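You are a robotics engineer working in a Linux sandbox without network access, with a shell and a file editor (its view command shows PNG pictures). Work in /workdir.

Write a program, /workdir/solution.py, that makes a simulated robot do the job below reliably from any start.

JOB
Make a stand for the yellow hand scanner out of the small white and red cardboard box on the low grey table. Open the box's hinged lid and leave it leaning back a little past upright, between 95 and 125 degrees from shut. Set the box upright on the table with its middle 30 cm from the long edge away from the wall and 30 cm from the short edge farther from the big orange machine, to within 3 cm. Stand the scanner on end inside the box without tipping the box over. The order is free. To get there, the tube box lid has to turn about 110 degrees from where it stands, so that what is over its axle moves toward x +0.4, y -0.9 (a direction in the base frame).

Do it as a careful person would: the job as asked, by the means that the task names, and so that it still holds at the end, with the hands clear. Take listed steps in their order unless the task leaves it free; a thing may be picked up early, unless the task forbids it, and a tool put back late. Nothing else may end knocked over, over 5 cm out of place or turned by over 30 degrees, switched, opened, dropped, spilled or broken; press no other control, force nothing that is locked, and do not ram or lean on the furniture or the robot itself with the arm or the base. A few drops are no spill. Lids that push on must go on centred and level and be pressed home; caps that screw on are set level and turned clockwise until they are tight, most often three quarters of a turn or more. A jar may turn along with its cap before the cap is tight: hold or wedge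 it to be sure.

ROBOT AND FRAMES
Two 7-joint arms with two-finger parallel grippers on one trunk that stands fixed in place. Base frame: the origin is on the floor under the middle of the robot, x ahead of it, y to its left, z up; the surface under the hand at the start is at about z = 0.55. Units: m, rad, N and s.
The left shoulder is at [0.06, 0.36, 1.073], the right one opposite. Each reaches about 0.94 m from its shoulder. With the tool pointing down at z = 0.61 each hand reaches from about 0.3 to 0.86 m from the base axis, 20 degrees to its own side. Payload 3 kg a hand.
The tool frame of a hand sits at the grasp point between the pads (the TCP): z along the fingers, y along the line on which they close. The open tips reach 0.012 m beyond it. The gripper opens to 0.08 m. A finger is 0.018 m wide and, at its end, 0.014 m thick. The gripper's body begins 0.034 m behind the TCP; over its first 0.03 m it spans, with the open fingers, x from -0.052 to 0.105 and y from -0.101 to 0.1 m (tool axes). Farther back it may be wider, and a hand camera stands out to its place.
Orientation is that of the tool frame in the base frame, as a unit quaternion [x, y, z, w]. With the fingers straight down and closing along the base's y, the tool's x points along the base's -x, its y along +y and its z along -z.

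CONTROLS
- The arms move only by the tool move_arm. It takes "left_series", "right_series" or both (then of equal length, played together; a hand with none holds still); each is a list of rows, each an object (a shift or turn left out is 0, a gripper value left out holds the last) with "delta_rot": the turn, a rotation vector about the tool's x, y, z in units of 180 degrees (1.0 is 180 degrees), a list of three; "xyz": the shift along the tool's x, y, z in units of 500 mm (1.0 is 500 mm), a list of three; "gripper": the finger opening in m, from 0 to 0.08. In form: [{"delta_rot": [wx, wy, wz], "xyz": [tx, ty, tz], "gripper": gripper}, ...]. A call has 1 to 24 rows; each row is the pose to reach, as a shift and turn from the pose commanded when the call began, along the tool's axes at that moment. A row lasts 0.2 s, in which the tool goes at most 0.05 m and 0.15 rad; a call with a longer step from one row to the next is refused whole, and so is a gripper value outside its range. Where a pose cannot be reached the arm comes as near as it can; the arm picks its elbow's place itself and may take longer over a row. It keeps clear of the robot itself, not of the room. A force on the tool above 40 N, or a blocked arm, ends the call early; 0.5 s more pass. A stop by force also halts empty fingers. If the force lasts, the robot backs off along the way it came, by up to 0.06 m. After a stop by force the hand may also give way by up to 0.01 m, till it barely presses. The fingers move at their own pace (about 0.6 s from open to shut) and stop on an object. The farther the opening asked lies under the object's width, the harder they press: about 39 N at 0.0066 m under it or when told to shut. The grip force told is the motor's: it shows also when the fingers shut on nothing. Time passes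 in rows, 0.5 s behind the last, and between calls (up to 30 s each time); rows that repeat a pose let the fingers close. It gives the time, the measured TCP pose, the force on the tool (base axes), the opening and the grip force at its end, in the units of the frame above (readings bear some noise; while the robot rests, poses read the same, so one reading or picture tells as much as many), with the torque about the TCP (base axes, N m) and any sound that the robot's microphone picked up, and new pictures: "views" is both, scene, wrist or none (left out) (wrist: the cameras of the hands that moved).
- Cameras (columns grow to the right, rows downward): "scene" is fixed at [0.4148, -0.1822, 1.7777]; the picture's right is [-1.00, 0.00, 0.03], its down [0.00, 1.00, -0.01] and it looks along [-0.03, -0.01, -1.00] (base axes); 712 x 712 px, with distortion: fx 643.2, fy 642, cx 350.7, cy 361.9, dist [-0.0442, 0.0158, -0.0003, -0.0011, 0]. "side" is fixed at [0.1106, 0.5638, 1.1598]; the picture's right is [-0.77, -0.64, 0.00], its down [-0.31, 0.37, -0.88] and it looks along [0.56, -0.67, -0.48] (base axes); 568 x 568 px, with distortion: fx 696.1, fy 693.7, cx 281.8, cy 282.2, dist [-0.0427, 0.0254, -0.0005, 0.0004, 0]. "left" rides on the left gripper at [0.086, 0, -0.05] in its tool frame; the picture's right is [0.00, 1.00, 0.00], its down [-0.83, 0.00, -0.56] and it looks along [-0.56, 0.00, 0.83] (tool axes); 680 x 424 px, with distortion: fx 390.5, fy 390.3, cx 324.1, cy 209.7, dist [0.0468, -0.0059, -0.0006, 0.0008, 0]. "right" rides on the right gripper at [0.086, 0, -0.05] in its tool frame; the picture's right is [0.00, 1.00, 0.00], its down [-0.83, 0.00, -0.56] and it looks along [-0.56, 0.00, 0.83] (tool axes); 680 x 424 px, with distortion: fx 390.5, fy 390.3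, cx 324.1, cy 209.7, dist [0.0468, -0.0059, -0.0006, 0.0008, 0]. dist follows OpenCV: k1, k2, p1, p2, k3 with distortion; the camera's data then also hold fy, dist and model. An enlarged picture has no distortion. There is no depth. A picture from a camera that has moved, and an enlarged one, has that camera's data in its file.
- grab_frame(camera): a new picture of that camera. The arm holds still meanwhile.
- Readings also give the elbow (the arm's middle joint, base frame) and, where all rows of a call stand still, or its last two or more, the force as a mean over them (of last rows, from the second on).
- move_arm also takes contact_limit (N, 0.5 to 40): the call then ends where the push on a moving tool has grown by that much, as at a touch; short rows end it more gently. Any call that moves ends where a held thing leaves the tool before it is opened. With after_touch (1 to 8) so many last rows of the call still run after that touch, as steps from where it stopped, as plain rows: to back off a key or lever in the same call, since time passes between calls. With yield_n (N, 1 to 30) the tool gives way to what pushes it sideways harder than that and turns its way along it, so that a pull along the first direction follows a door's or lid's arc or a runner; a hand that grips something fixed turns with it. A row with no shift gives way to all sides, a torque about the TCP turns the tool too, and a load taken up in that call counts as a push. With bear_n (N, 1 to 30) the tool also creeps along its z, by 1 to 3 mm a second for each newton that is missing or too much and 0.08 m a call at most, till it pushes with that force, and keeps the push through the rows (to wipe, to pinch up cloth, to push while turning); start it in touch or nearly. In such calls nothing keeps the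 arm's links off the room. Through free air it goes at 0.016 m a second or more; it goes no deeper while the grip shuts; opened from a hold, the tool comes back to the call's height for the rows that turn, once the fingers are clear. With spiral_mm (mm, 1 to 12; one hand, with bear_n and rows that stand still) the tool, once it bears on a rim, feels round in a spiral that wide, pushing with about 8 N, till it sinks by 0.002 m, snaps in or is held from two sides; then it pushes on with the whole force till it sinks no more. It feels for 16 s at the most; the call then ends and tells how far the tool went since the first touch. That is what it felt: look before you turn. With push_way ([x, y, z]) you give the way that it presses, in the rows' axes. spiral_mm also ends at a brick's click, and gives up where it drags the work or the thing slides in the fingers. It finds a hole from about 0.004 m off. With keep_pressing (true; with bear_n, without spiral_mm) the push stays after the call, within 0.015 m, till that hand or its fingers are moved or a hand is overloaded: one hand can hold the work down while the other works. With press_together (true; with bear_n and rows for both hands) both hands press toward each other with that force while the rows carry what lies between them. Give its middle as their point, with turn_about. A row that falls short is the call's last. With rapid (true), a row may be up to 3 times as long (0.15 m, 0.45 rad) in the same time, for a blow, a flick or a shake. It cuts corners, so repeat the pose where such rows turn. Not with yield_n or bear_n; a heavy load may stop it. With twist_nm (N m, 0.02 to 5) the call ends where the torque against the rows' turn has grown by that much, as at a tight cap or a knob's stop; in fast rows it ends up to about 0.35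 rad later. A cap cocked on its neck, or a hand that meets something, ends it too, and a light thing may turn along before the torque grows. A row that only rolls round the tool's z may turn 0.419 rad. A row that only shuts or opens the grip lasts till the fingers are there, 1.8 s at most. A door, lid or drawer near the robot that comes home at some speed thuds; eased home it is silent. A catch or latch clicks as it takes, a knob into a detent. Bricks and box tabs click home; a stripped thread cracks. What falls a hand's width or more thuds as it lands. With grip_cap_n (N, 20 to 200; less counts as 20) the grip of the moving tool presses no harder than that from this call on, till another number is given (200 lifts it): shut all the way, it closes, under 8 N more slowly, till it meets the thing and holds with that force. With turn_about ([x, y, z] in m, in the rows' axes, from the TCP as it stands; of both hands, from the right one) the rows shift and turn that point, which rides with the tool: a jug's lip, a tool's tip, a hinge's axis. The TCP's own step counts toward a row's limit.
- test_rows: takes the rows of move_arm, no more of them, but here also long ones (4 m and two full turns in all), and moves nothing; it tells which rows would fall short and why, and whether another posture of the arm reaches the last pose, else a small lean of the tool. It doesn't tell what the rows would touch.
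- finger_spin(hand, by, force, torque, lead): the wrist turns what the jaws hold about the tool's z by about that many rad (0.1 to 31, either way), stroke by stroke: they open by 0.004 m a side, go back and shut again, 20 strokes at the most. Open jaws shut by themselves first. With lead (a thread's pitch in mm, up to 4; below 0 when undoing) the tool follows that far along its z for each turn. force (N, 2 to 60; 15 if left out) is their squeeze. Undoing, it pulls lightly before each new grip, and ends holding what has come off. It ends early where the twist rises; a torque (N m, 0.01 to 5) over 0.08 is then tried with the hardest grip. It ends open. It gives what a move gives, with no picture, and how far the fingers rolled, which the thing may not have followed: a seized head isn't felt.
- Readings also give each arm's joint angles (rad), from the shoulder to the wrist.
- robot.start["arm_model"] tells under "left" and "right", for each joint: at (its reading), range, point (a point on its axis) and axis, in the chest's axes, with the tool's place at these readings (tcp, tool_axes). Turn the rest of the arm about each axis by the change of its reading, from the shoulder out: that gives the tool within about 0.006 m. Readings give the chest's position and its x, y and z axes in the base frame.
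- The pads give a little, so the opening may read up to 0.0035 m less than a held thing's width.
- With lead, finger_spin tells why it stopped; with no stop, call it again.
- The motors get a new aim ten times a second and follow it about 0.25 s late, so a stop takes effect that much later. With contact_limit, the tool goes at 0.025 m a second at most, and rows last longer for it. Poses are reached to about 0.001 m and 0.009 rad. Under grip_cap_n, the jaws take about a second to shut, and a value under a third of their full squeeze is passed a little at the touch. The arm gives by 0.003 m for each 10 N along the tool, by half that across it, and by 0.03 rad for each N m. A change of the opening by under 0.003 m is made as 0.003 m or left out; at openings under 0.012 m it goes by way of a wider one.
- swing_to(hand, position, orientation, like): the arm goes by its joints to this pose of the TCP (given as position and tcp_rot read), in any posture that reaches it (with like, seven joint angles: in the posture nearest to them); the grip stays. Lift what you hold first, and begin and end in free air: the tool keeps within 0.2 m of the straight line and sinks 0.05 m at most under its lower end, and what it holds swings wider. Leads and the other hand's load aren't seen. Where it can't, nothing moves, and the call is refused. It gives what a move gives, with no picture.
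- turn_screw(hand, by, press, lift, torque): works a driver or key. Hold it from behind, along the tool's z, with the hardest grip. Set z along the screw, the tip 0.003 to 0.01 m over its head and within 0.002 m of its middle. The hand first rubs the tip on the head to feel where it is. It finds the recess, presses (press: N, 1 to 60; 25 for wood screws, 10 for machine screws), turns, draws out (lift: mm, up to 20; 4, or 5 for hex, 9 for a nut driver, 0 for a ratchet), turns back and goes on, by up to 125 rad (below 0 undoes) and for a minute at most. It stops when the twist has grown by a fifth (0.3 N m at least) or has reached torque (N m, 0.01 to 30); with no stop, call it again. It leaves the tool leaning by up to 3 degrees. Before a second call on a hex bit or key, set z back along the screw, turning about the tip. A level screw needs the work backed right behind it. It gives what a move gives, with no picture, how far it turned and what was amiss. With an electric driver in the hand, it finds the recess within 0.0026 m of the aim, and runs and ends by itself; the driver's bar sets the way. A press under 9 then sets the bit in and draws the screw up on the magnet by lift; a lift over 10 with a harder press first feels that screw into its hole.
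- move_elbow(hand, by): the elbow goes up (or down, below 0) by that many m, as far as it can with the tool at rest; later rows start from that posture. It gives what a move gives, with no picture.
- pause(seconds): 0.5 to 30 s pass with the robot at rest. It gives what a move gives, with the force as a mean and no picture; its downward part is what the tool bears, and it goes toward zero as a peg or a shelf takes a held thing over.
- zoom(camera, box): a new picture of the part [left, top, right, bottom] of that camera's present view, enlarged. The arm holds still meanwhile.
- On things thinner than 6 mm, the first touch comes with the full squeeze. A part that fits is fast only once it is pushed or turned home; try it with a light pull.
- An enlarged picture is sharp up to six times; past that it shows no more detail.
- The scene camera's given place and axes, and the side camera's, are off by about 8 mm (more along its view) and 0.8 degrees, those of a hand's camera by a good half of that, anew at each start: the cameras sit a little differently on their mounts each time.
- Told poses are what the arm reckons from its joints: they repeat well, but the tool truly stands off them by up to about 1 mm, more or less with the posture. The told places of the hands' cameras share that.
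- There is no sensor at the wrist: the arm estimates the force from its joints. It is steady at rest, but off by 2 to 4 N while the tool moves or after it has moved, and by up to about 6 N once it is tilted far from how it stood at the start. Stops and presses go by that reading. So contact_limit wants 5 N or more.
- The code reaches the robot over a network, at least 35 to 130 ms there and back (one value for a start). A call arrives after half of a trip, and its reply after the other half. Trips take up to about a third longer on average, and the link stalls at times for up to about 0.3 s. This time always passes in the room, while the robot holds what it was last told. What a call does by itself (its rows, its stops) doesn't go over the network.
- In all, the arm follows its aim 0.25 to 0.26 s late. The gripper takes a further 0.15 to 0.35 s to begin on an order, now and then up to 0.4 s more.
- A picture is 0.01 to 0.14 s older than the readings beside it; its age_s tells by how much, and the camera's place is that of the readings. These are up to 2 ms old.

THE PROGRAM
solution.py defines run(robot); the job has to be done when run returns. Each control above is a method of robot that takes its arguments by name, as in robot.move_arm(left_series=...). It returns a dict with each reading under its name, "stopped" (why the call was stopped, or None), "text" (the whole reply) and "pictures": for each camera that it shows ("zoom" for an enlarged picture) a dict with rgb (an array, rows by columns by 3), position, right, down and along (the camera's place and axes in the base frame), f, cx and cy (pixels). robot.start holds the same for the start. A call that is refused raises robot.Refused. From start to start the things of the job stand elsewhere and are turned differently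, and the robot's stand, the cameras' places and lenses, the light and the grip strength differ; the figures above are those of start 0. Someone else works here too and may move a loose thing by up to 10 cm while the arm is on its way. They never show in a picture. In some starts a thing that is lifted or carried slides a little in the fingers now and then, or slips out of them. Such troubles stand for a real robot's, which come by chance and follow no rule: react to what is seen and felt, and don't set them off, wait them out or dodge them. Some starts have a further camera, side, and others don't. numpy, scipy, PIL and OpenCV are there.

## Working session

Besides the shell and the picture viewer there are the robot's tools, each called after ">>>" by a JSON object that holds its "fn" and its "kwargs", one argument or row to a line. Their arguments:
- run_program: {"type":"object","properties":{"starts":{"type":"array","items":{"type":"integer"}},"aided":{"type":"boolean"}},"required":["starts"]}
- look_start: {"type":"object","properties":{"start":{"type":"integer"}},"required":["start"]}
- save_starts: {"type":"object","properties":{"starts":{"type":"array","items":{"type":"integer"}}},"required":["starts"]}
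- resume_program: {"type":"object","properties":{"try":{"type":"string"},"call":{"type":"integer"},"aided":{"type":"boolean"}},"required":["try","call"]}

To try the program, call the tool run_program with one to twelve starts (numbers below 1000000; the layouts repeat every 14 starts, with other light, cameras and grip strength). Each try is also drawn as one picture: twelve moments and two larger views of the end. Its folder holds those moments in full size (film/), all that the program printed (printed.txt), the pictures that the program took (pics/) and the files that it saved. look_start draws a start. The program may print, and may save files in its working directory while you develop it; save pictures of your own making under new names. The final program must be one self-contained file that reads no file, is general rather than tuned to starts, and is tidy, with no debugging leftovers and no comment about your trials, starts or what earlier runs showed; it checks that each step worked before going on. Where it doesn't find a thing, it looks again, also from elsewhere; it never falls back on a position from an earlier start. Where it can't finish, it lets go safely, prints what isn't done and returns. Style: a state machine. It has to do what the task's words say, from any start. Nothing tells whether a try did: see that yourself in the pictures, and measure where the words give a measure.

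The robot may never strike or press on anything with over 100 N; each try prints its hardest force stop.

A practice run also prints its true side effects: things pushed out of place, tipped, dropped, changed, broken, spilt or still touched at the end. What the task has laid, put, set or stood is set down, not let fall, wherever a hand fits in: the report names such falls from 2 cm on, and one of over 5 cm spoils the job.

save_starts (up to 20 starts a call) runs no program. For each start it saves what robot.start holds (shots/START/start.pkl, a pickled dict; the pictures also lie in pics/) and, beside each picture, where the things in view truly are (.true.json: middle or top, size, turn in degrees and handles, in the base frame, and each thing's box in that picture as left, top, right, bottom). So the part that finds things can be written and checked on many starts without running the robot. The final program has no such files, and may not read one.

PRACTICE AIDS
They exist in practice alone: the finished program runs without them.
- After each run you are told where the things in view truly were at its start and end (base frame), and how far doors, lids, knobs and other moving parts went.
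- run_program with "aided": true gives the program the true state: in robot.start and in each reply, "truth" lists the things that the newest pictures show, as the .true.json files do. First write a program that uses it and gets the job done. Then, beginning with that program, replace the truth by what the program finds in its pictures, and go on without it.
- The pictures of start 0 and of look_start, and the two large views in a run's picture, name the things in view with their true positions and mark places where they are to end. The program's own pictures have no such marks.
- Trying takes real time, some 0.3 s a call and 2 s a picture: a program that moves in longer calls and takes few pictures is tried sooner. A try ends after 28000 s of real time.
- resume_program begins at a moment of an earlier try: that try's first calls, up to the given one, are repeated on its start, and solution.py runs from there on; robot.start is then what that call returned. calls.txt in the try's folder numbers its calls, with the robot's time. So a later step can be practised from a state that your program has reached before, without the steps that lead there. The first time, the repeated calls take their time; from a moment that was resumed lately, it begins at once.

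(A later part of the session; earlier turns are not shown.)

View /workdir/runs/027_start76/film.png

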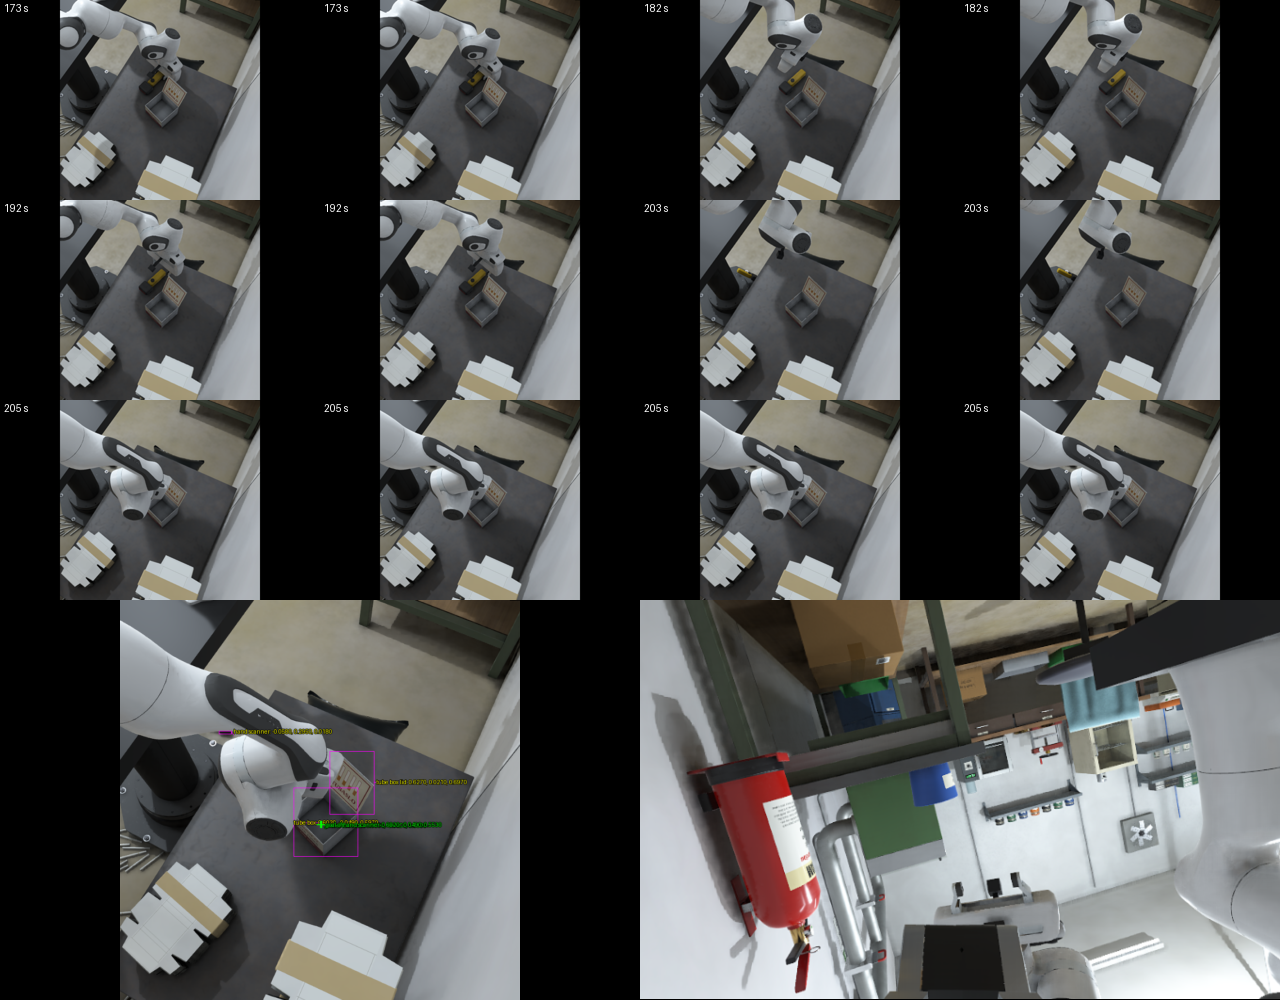

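View /workdir/runs/023_start76/film/08_206s.png

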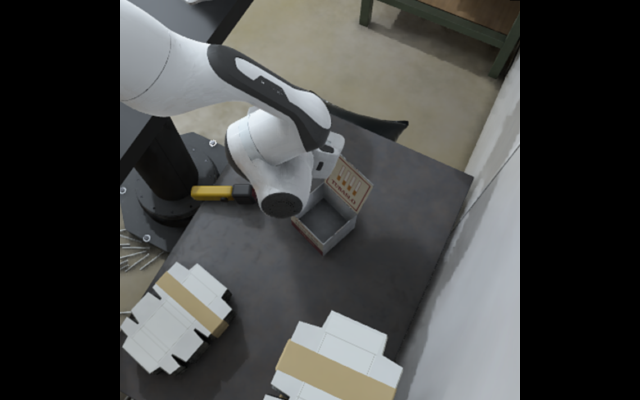

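```bash
cd /workdir && ls dev src 2>/dev/null; cat dev/build.sh; wc -l solution.py; sed -n 1,140p solution.py
```

```text
dev:
build.sh
common.py
data.py
debug.py
ed.py
ev.sh
exp1.py
exp2.py
exp3.py
exp4.py
fault.py
final_v1.py
final_v2.py
force_lay.py
kin0.py
lib0.py
meas1.py
mont.py
mount10.npy
ov.py
sc.sh
t_box.py
t_col.py
t_g.py
t_g2.py
t_h.py
t_h2.py
t_h3.py
t_h4.py
t_head.py
t_head2.py
t_head3.py
t_lay.py
t_loc.py
t_plan.py
t_plan2.py
t_rect.py
t_sc.py
t_sc2.py
t_sim.py
t_stuck.py
t_tab.py
t_v.py
t_why.py

src:
a_head.py
b_things.py
c_vision.py
d_vision2.py
e_vision3.py
f_kin.py
g_routes.py
h_arm.py
i_job.py
#!/bin/sh
cd /workdir
if [ "$1" = dev ]; then cat src/*.py dev/debug.py > solution.py; else cat src/*.py > solution.py; fi
python3 -c "import ast;ast.parse(open('solution.py').read())" && wc -l solution.py
1680 solution.py
"""Make a stand for the hand scanner out of the tube box.

A state machine (class Job) looks at the table, chooses what is still to do,
does it and looks again:

    SURVEY -> INSPECT -> CHOOSE -> one deed -> INSPECT -> ... -> CLEAR_HANDS

    OPEN_LID            swing the lid up by its lip
    MOVE_BOX            carry the box by one wall to its place
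    STAND_SCANNER       after PICK_SCANNER: set it on its head inside the box
    DRAG_BOX            slide the shut box to where its lid can be reached
    LAY_SCANNER_ASIDE   after PICK_SCANNER: put it where it is better to grasp

A step that fails its check leads to RECOVER, and too many of them to GIVE_UP.
"""

from collections import namedtuple
from contextlib import suppress
from dataclasses import dataclass, field, replace
from enum import Enum, auto
from functools import partial
from itertools import product

import cv2
import numpy as np
from scipy.optimize import least_squares
from scipy.spatial.transform import Rotation

DEG = np.pi / 180
UP = np.array([0.0, 0.0, 1.0])
ALL_ROUND = np.arange(0, 360, 10) * DEG

# What the job asks for.
GOAL_FROM_EDGES, GOAL_TOLERANCE = 0.30, 0.03
LID_GOAL, LID_TOLERANCE = 110 * DEG, 15 * DEG

# Sizes of the things, in m.
TABLE_Z = 0.55
TABLE_DEPTH, TABLE_LENGTH = 0.60, 0.86
BOX_WIDTH, BOX_DEPTH, BOX_HEIGHT, CARD = 0.112, 0.108, 0.095, 0.0025
LID_LENGTH = 0.111
RIM_Z = TABLE_Z + BOX_HEIGHT
SCANNER_LENGTH = 0.16

# Between deeds the hands stay above this height, which is over the open lid.
TRAVEL_Z = RIM_Z + LID_LENGTH + 0.015


# --------------------------------------------------------------------------
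# Geometry
# --------------------------------------------------------------------------

def unit(v):
    return np.asarray(v, float) / np.linalg.norm(v)


def heading(angle):
    return np.stack([np.cos(angle), np.sin(angle), np.zeros_like(angle, float)], -1)


def azimuth(v):
    return np.arctan2(v[1], v[0])


def wrap(angle):
    return (angle + np.pi) % (2 * np.pi) - np.pi


def turn(vector):
    return Rotation.from_rotvec(vector).as_matrix()


def turn_vector(matrix):
    return Rotation.from_matrix(matrix).as_rotvec()


@dataclass(frozen=True)
class Pose:
    """A place and three axes (columns); `a @ b` is b carried by a."""

    p: np.ndarray
    R: np.ndarray

    def __matmul__(self, other):
        return Pose(self.p + self.R @ other.p, self.R @ other.R)

    def inverse(self):
        return Pose(-self.R.T @ self.p, self.R.T)

    def carry(self, points):
        return np.asarray(points) @ self.R.T + self.p

    def local(self, points):
        return (np.asarray(points) - self.p) @ self.R

    def shifted(self, shift):
        return Pose(self.p + shift, self.R)

    def nudged(self, six):
        """Shifted and turned along its own axes."""
        return self @ Pose(np.asarray(six[:3], float), turn(six[3:]))

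    def gap(self, other):
        return np.linalg.norm(other.p - self.p), np.linalg.norm(turn_vector(self.R.T @ other.R))


BASE = Pose(np.zeros(3), np.eye(3))


# --------------------------------------------------------------------------
# The things
# --------------------------------------------------------------------------

@dataclass(frozen=True)
class Box:
    """The upright box: its middle, the way its printed front faces, and its lid's angle."""

    x: float
    y: float
    facing: float
    lid: float

    @property
    def foot(self):
        """At the middle of its bottom, with x out of the front."""
        return Pose(np.array([self.x, self.y, TABLE_Z]), turn(UP * self.facing))

    def lid_at(self, angle):
        """On the hinge, with x along the lid toward its lip and z out of its top."""
        return self.foot.nudged([-BOX_DEPTH / 2, 0, BOX_HEIGHT, 0, -angle, 0])

    @property
    def corners(self):
        sides = (-BOX_WIDTH / 2, BOX_WIDTH / 2)
        walls = product((-BOX_DEPTH / 2, BOX_DEPTH / 2), sides, (0, BOX_HEIGHT))
        lip = [(LID_LENGTH, y, 0) for y in sides]
        return np.vstack([self.foot.carry(list(walls)), self.lid_at(self.lid).carry(lip)])

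    def plus(self, four):
        return Box(*(np.array([self.x, self.y, self.facing, self.lid]) + four))
```

```bash
cd /workdir && cat src/b_things.py | sed -n '30,200p'; cat src/f_kin.py
```

```text
    def plus(self, four):
        return Box(*(np.array([self.x, self.y, self.facing, self.lid]) + four))


def rounded_block(middle, half, radius):
    """Points whose hull is a block with rounded edges."""
    ways = np.array([unit(w) for w in product((0, 1), repeat=3) if any(w)])
    corner = np.array(half) - radius + radius * ways
    return np.vstack([corner * signs for signs in product((-1, 1), repeat=3)]) + middle


# The scanner's frame lies at its middle: x toward the head, z out of the button's side.
HANDLE_MIDDLE, HANDLE_HALF = np.array([-0.025, 0, -0.003]), (0.055, 0.018, 0.015)
HEAD_MIDDLE, HEAD_HALF = np.array([0.055, 0, 0]), (0.025, 0.030, 0.018)
HANDLE = rounded_block(HANDLE_MIDDLE, HANDLE_HALF, 0.007)
HEAD = rounded_block(HEAD_MIDDLE, HEAD_HALF, 0.008)
BUTTON = np.array([[0.004, 0, z] + 0.010 * heading(a * DEG)
                   for z in (0.012, 0.017) for a in range(0, 360, 30)])


def holds(box, scanner):
    """Is one of the scanner's ends down inside the box?"""
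    ends = box.foot.local(scanner.carry([HEAD_MIDDLE, -HEAD_MIDDLE]))
    return bool(np.all(np.abs(ends) < [BOX_DEPTH / 2, BOX_WIDTH / 2, 0.07], axis=1).any())


# --------------------------------------------------------------------------
# Reach and room
# --------------------------------------------------------------------------

# Balls that cover the right arm with all joints at 0: link, place from the shoulder, radius.
LINK_BALLS = np.array([
    (2, 0, 0, 0.2, 0.07), (3, 0.083, 0.045, 0.316, 0.07), (3, 0.083, -0.045, 0.316, 0.07),
    (3, 0.01, 0, 0.41, 0.07), (4, 0, 0.01, 0.49, 0.07), (4, 0, 0.07, 0.57, 0.055),
    (4, 0, 0.085, 0.635, 0.055), (4, 0, 0.075, 0.7, 0.065), (5, 0, 0, 0.7, 0.07),
    (5, -0.088, 0, 0.668, 0.06), (5, -0.088, 0, 0.73, 0.06), (6, -0.088, 0, 0.78, 0.05),
    (6, -0.088, 0.06, 0.785, 0.035), (6, -0.088, -0.06, 0.785, 0.035)])
# Balls in the tool's axes: the gripper's body with its camera, and the open fingers.
HAND_BALLS = np.array([(0, y, -0.06, 0.029) for y in (-0.078, -0.04, 0, 0.04, 0.078)]
                      + [(0.089, 0, -0.055, 0.024), (0.05, 0, -0.065, 0.018),
                         (-0.038, 0, -0.066, 0.022)])
FINGER_BALLS = np.array([(0, y, z, 0.01) for y in (-0.045, 0.045) for z in (0.002, -0.02)])
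NO_BALLS = np.zeros((0, 4))
FINGER_TIP = 0.012
WRIST_FOLD = 2.5    # The sixth joint is kept under this angle.


def matrix(pose):
    return np.vstack([np.column_stack([pose.R, pose.p]), [0, 0, 0, 1]])


class Chain:
    """An arm's kinematics; the methods take many postures at once."""

    def __init__(self, start, hand):
        model = start["arm_model"][hand]
        chest = Pose(np.array(start["chest position"]), np.array(start["chest axes"]).T)
        self.at = np.array(model["at"])
        self.low, self.high = np.array(model["range"]).T
        self.high[5] = WRIST_FOLD
        self.points = chest.carry(model["point"])
        self.axes = np.array([unit(chest.R @ axis) for axis in model["axis"]])
        self.twists = np.zeros((7, 4, 4))
        self.twists[:, :3, :3] = np.cross(np.eye(3), self.axes[:, None])
        self.twists[:, :3, 3] = np.cross(self.points, self.axes)
        tool = chest @ Pose(np.array(model["tcp"]), np.array(model["tool_axes"]).T)
        self.tool = matrix(Pose(tool.p, turn(turn_vector(tool.R))))
        self.ball_links = LINK_BALLS[:, 0].astype(int)
        straight = self.points[0] + LINK_BALLS[:, 1:4] * [1, -1 if hand == "left" else 1, 1]
        undo = np.linalg.inv(self.links(np.zeros((1, 7)))[0, self.ball_links])
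        self.ball_places = undo[..., :3] @ straight[..., None] + undo[..., 3:]
        self.random = np.random.default_rng(0)
        self.seeds = self.random.uniform([-0.8, 0, -1, 1, -1.2, 0, -3.4],
                                         [1.5, 1.2, 1, 2.6, 1.2, 1.8, 1.9], (32, 7))

    def links(self, postures):
        angles = (postures - self.at)[..., None, None]
        frames = (np.eye(4) + np.sin(angles) * self.twists
                  + (1 - np.cos(angles)) * (self.twists @ self.twists))
        for j in range(1, 7):
            frames[:, j] = frames[:, j - 1] @ frames[:, j]
        return frames

    def pose(self, posture):
        tool = self.links(posture[None])[0, 6] @ self.tool
        return Pose(tool[:3, 3], tool[:3, :3])

    def step(self, postures, pose):
        """The postures after the least joint motion toward the pose, and how far off they were."""
        frames = self.links(postures)
        tool = frames[:, 6] @ self.tool
        axes = (frames[..., :3, :3] @ self.axes[..., None])[..., 0]
        points = (frames[..., :3, :3] @ self.points[..., None])[..., 0] + frames[..., :3, 3]
        slopes = np.concatenate([np.cross(axes, tool[:, None, :3, 3] - points), axes], 2)
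        twist = np.cross(tool[:, :3, :3].swapaxes(1, 2), pose.R.T).sum(1) / 2
        errors = np.hstack([pose.p - tool[:, :3, 3], twist])
        normal = slopes.swapaxes(1, 2) @ slopes + 1e-4 * np.eye(6)
        change = (slopes @ np.linalg.solve(normal, errors[..., None]))[..., 0]
        change /= np.maximum(1, np.abs(change).max(1, keepdims=True) / 0.5)
        return postures + change, np.abs(tool - matrix(pose)).max((1, 2))

    def postures(self, pose, present):
        """Various postures that reach the pose."""
        postures = np.vstack([present, self.seeds])
        for _ in range(24):
            postures, miss = self.step(postures, pose)
            postures = np.clip(postures, self.low + 0.1, self.high - 0.1)
        return postures[miss < 0.001]

    def slack(self, postures):
        """How far each posture keeps from the joints' limits."""
        return np.minimum(postures - self.low, self.high - postures).min(-1)

    def balls(self, postures, on_tool):
        """For each posture the arm's balls and those on the tool, as rows x, y, z, radius."""
        frames = self.links(postures)
        tool = frames[:, 6] @ self.tool
        places = np.concatenate([(frames[:, self.ball_links] @ self.ball_places)[..., :3, 0],
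                                 on_tool[:, :3] @ tool[:, :3, :3].swapaxes(1, 2)
                                 + tool[:, None, :3, 3]], 1)
        radii = np.append(LINK_BALLS[:, 4], on_tool[:, 3])
        return np.dstack([places, np.broadcast_to(radii, places.shape[:2])])


def block(frame, low, high):
    """An obstacle between two corners in that frame: its middle's pose, half sizes and rounding."""
    low, high = np.array(low, float), np.array(high, float)
    return Pose(frame.carry((low + high) / 2), frame.R), (high - low) / 2, 0.0


def clearance(balls, obstacles):
    """How far each ball is from the nearest obstacle."""
    places = balls[..., :3]
    each = [np.linalg.norm(np.maximum(np.abs(pose.local(places)) - half, 0), axis=-1) - radius
            for pose, half, radius in obstacles]
    return np.min(each, axis=0) - balls[..., 3]


TABLE_TOP = block(BASE, (-2, -2, 0), (2, 2, TABLE_Z))
TRAVEL_FLOOR = block(BASE, (-2, -2, 0), (2, 2, TRAVEL_Z))


def inland(table, points):
    """How far the points lie inside the table's edges."""
    x, y, _ = np.moveaxis(table.local(points), -1, 0)
    return np.min([x, -y, TABLE_DEPTH - x], axis=0)


def furniture(table):
    """The wall, the cartons on the table's end by the machine, and the robot's own stand."""
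    bundle = table.nudged([0.12, -0.655, 0, 0, 0, -12 * DEG])
    return [block(table, (TABLE_DEPTH - 0.015, -2, -1), (2, 2, 2)),
            block(table, (0.405, -1.2, 0), (TABLE_DEPTH, -0.58, 0.38)),
            block(table, (0.405, -1.2, 0.38), (TABLE_DEPTH, -0.555, 0.59)),
            block(bundle, (-0.09, -0.125, 0), (0.09, 0.125, 0.08)),
            block(BASE, (-0.3, -0.6, 0), (0.17, 0.6, 0.75)),
            *(block(BASE, (-0.1, y - 0.08, 0), (0.14, y + 0.08, 1.1)) for y in (-0.36, 0.36))]


def box_blocks(box):
    """The four walls and the lid."""
    x, y = BOX_DEPTH / 2, BOX_WIDTH / 2
    walls = [((x, -y), (x, y)), ((-x, -y), (-x, y)), ((-x, y), (x, y)), ((-x, -y), (x, -y))]
    return ([block(box.foot, (*a, 0), (*b, BOX_HEIGHT)) for a, b in walls]
            + [block(box.lid_at(box.lid), (0, -y, 0), (LID_LENGTH, y, CARD))])


def scanner_blocks(scanner):
    return [block(scanner, points.min(0), points.max(0)) for points in (HANDLE, HEAD)]


BOX_BALLS = np.array([(x, y, 0.03, 0.04) for x in (-0.028, 0.028) for y in (-0.028, 0.028)]
                     + [(-0.08, y, 0.17, 0.035) for y in (-0.035, 0.035)])
SCANNER_BALLS = np.array([(x, 0, -0.003, 0.02) for x in (-0.062, -0.035, -0.008, 0.02)]
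                         + [(0.062, y, 0, 0.021) for y in (-0.014, 0.014)])


def carried(pose, balls):
    return np.column_stack([pose.carry(balls[:, :3]), balls[:, 3]])


def gaps(poses, balls, obstacles):
    """For each pose of the tool, how near these balls on it come to an obstacle."""
    return clearance(np.array([carried(pose, balls) for pose in poses]), obstacles).min(1)


def fill(start, poses, step, swing):
    """Poses from the start through the given ones, at most `step` m and `swing` rad apart."""
    filled = []
    for a, b in zip([start, *poses], poses):
        spin = turn_vector(a.R.T @ b.R)
        n = int(max(np.linalg.norm(b.p - a.p) / step, np.linalg.norm(spin) / swing)) + 1
        filled += [Pose(a.p + (b.p - a.p) * k / n, a.R @ turn(spin * k / n))
                   for k in range(1, n + 1)]
    return filled


def raised(pose, load=NO_BALLS):
    """Straight above the pose, with the hand and its load higher than the things on the table."""
    balls = carried(pose, np.vstack([HAND_BALLS, FINGER_BALLS, load]))
    return pose.shifted(UP * max(TRAVEL_Z + 0.02 - (balls[:, 2] - balls[:, 3]).min(), 0))


def retreat(pose, away):
    """The way out from the pose: first by the shift `away`, then up."""
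    return [pose.shifted(away), raised(pose.shifted(away))]


@dataclass
class Route:
    """The tool's poses for one deed, and the shift that frees the hand after it.

    `load` covers what the hand holds during the work, in the tool's axes.
    """

    approach: list
    work: list = field(default_factory=list)
    away: np.ndarray = None
    load: np.ndarray = field(default_factory=NO_BALLS.copy)


def rate_route(chain, present, route, obstacles):
    """The cost of the route (infinite if it cannot be done) and the posture to begin it in."""
    poses = route.approach[:1] + fill(route.approach[0], route.approach[1:], 0.03, 0.15)
    loaded = fill(poses[-1], route.work, 0.015, 0.15)
    poses += loaded
    if route.away is not None:
        poses += fill(poses[-1], retreat(poses[-1], route.away), 0.03, 0.15)
    tight = min(gaps(poses, HAND_BALLS, [TABLE_TOP, *obstacles]).min(),
                gaps(poses, FINGER_BALLS, obstacles).min())
    if len(route.load):
        # A load that is close to something already may stay as close, but come no closer.
        gap = gaps(loaded, route.load, obstacles)
        tight = min(tight, gap.min() + max(0.008 - gap[0], 0))
    if tight < 0.004:
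        return np.inf, None
    trail = chain.postures(poses[0], present)[None]
    for pose in poses[1:]:
        postures, miss = chain.step(chain.step(trail[-1], pose)[0], pose)
        sound = (miss < 0.03) & (chain.slack(postures) > 0.05)
        trail = np.concatenate([trail, postures[None]])[:, sound]
        if not sound.any():
            break
    if not trail.size:
        return np.inf, None
    room = clearance(chain.balls(trail.reshape(-1, 7), NO_BALLS), [TABLE_TOP, *obstacles])
    room = room.reshape(*trail.shape[:2], -1).min((0, 2))
    slack = chain.slack(trail).min(0)
    jerk = np.abs(np.diff(trail, axis=0)).max((0, 2), initial=0)
    cost = (np.where(room > 0.004, 40 * np.maximum(0.04 - room, 0), np.inf)
            + 40 * max(0.015 - tight, 0) + 4 * np.maximum(0.4 - slack, 0)
            + 3 * np.maximum(jerk - 0.25, 0) + 3 * np.maximum(0.8 - trail[..., 3].min(0), 0)
            + 0.15 * np.mean(trail[..., 2] ** 2 + 0.5 * trail[..., 4] ** 2, axis=0)
            + 0.05 * np.linalg.norm(trail[0] - present, axis=1))
    return cost.min(), trail[0, cost.argmin()]


def joint_way(chain, start, end, obstacles, load, table):
    """Postures that lead clear of the obstacles from start to end, or None.

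    A load keeps over the table if it can, in case it slips out of the fingers.
    """
    on_tool = np.vstack([HAND_BALLS, FINGER_BALLS, load])

    def measures(postures):
        balls = chain.balls(postures, on_tool)
        over = inland(table, balls[:, -len(load):, :3]).min() if len(load) else 1.0
        return np.array([clearance(balls, [obstacle]).min() for obstacle in obstacles]), over

    least_room, least_over = measures(np.array([start, end]))
    spreads = np.linspace(0, 0.7, 200)[:, None]
    vias = np.clip((start + end) / 2 + spreads * chain.random.normal(size=(200, 7)),
                   chain.low + 0.1, chain.high - 0.1)
    best, best_over = None, -np.inf
    for via in vias:
        room, over = measures(np.vstack([np.linspace(start, via, 15), np.linspace(via, end, 15)]))
        if over > best_over and np.all(room > np.minimum(least_room, 0.02) - 0.004):
            best, best_over = via, over
            if over > min(least_over, 0.06) - 0.01:
                break
    if best is None:
        return None
    return [posture for a, b in ((start, best), (best, end))
            for posture in np.linspace(a, b, int(np.abs(b - a).max() / 0.8) + 2)[1:]]
```

```bash
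cd /workdir && cat src/g_routes.py
```

```text
# --------------------------------------------------------------------------
# Routes
# --------------------------------------------------------------------------

# The fingertip's distance from the hinge over the lid's angle: it begins at the lip and slides in.
LID_ARC = (np.array([-5, 0, 10, 25, 55, 90]) * DEG, (0.106, 0.106, 0.1045, 0.101, 0.099, 0.093))

# Where the fingers can pinch a wall, in the box's axes, and on which side the camera then is.
PINCHES = [((0.012, BOX_WIDTH / 2 - CARD / 2), 0), ((0.012, CARD / 2 - BOX_WIDTH / 2), 0),
           ((BOX_DEPTH / 2 - CARD / 2, 0), np.pi / 2), ((BOX_DEPTH / 2 - CARD / 2, 0), -np.pi / 2)]

# Grasps that can stand the scanner, and such that only move it: the camera's side, the hand's
# tilt, and how far from the handle's end the pads lie. None of them reaches the button.
STANDING_GRASPS = [(0, tilt, 0.025) for tilt in (32, 45, 22, 15, 8)]
MOVING_GRASPS = [(side, tilt, along) for along in (0.025, 0.056)
                 for side, tilts in ((0, (22, 45, 8, -6)), (180, (20, 6, -6))) for tilt in tilts]


def tool_axes(side, lean):
    """Fingers down with the camera on that side, then their tips leaning toward it."""
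    return turn(UP * side) @ np.diag([1.0, -1.0, -1.0]) @ turn([0, lean, 0])


def looking(camera, target, distance, side, lean, aside=0.0):
    """The tool's pose in which its camera looks at the target, or that far beside it."""
    axes = tool_axes(side, lean)
    place = target - axes @ (distance * camera.R[:, 2] + camera.p + [0, aside, 0])
    return raised(Pose(place, axes))


def lid_route(box, tilt, camera_in_front):
    """The fingertips get under the lid's lip, or behind a lid too far open, and swing it."""
    opening = box.lid < LID_GOAL
    axes = (tool_axes(box.facing, -tilt) if camera_in_front
            else tool_axes(box.facing + np.pi, tilt))
    tip = axes @ [0.009 if opening != camera_in_front else -0.009, 0, 0.005]

    def at(angle, radius):
        return Pose(box.lid_at(angle).carry([radius, 0, 0]) - tip, axes)

    if box.lid < 10 * DEG:
        first = -5 * DEG
        beside = at(first, BOX_DEPTH + 0.02)
        approach = [beside.shifted(UP * 0.06), beside]
    else:
        first = box.lid + (-14 if opening else 14) * DEG
        approach = [at(first, LID_LENGTH + 0.06), at(first, LID_LENGTH + 0.02)]
    last = LID_GOAL + 0.04 * (LID_GOAL - box.lid)  # The light box gives way a little.
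    angles = np.linspace(first, last, int(abs(last - first) / (5 * DEG)) + 2)
    return Route([raised(approach[0]), *approach], [at(a, np.interp(a, *LID_ARC)) for a in angles],
                 heading(box.facing) * (0.025 if opening else -0.025))


def drag_route(box, place, side, lean):
    """Press on the shut lid with the open fingertips and slide the box to the place."""
    press = Pose(box.foot.p + UP * (BOX_HEIGHT + CARD + FINGER_TIP), tool_axes(side, lean))
    hover = press.shifted(UP * (0.012 + LID_LENGTH * np.sin(box.lid)))
    return Route([raised(hover), hover, press], [press.shifted(place - box.foot.p)],
                 np.zeros(3), carried(press.inverse() @ box.foot, BOX_BALLS[:4]))


def box_route(box, place, spin, pinch, lift):
    """Pinch a wall from above, carry the box low over the table to the place and turn it."""
    grasp = Pose(np.array([*pinch[0], BOX_HEIGHT - 0.012]), tool_axes(pinch[1], 0))
    change = np.array([place[0] - box.x, place[1] - box.y, spin, 0])
    low = [box.plus(change * share).foot @ grasp for share in np.linspace(0, 1, 13)]
    return Route([raised(low[0]), low[0].shifted(UP * 0.035), low[0]],
                 [pose.shifted(UP * lift) for pose in low] + low[-1:],
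                 np.zeros(3), carried(grasp.inverse(), BOX_BALLS))


def scanner_grasp(roll, side, tilt, along):
    """The tool in the scanner's axes: on the handle, with the camera toward the head at side 0."""
    return (Pose(HANDLE_MIDDLE * [0, 0, 1], turn([roll, 0, 0]))
            @ Pose(np.array([along - SCANNER_LENGTH / 2, 0, 0.002]), tool_axes(side, tilt)))


def camera_over_handle(grasp):
    """Does the hand's camera lie on the head's side, from where it sees the held handle?"""
    return grasp.R[0, 0] > 0


def pick_route(scanner, box, grasp):
    """Come onto the handle and lift the scanner off the table, or out of the box."""
    pick = scanner @ grasp
    hover = pick.shifted(0.02 * UP - 0.035 * pick.R[:, 2])
    lifted = pick.shifted(UP * (BOX_HEIGHT + 0.035 if holds(box, scanner) else 0.04))
    return Route([raised(hover), hover, pick], [lifted],
                 None, carried(grasp.inverse(), SCANNER_BALLS))


def placed(grasp, place, side, pitch):
    """The held scanner at the place: its head to that side at pitch 0, down at 90 degrees."""
    axes = tool_axes(side, np.arctan2(grasp.R[0, 2], grasp.R[0, 0]) - pitch) @ grasp.R.T
    return resting(axes, place).shifted(UP * (place[2] - TABLE_Z))


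def stand_route(box, grasp, forward, side):
    """Bring the scanner over the rim from the box's front and lower it onto its head."""
    side += box.facing
    down = placed(grasp, box.foot.carry([forward, 0, CARD]), side, np.pi / 2) @ grasp
    over = down.shifted(UP * (BOX_HEIGHT + 0.02))
    return Route([over.shifted(heading(side) * 0.07)], [over, down],
                 -0.05 * down.R[:, 2], carried(grasp.inverse(), SCANNER_BALLS))


def lay_route(grasp, place, side, pitch):
    """Put the scanner on the table from above."""
    down = placed(grasp, place, side, pitch) @ grasp
    load = carried(grasp.inverse(), SCANNER_BALLS)
    return Route([raised(down, load)], [down], -0.03 * down.R[:, 2], load)
```

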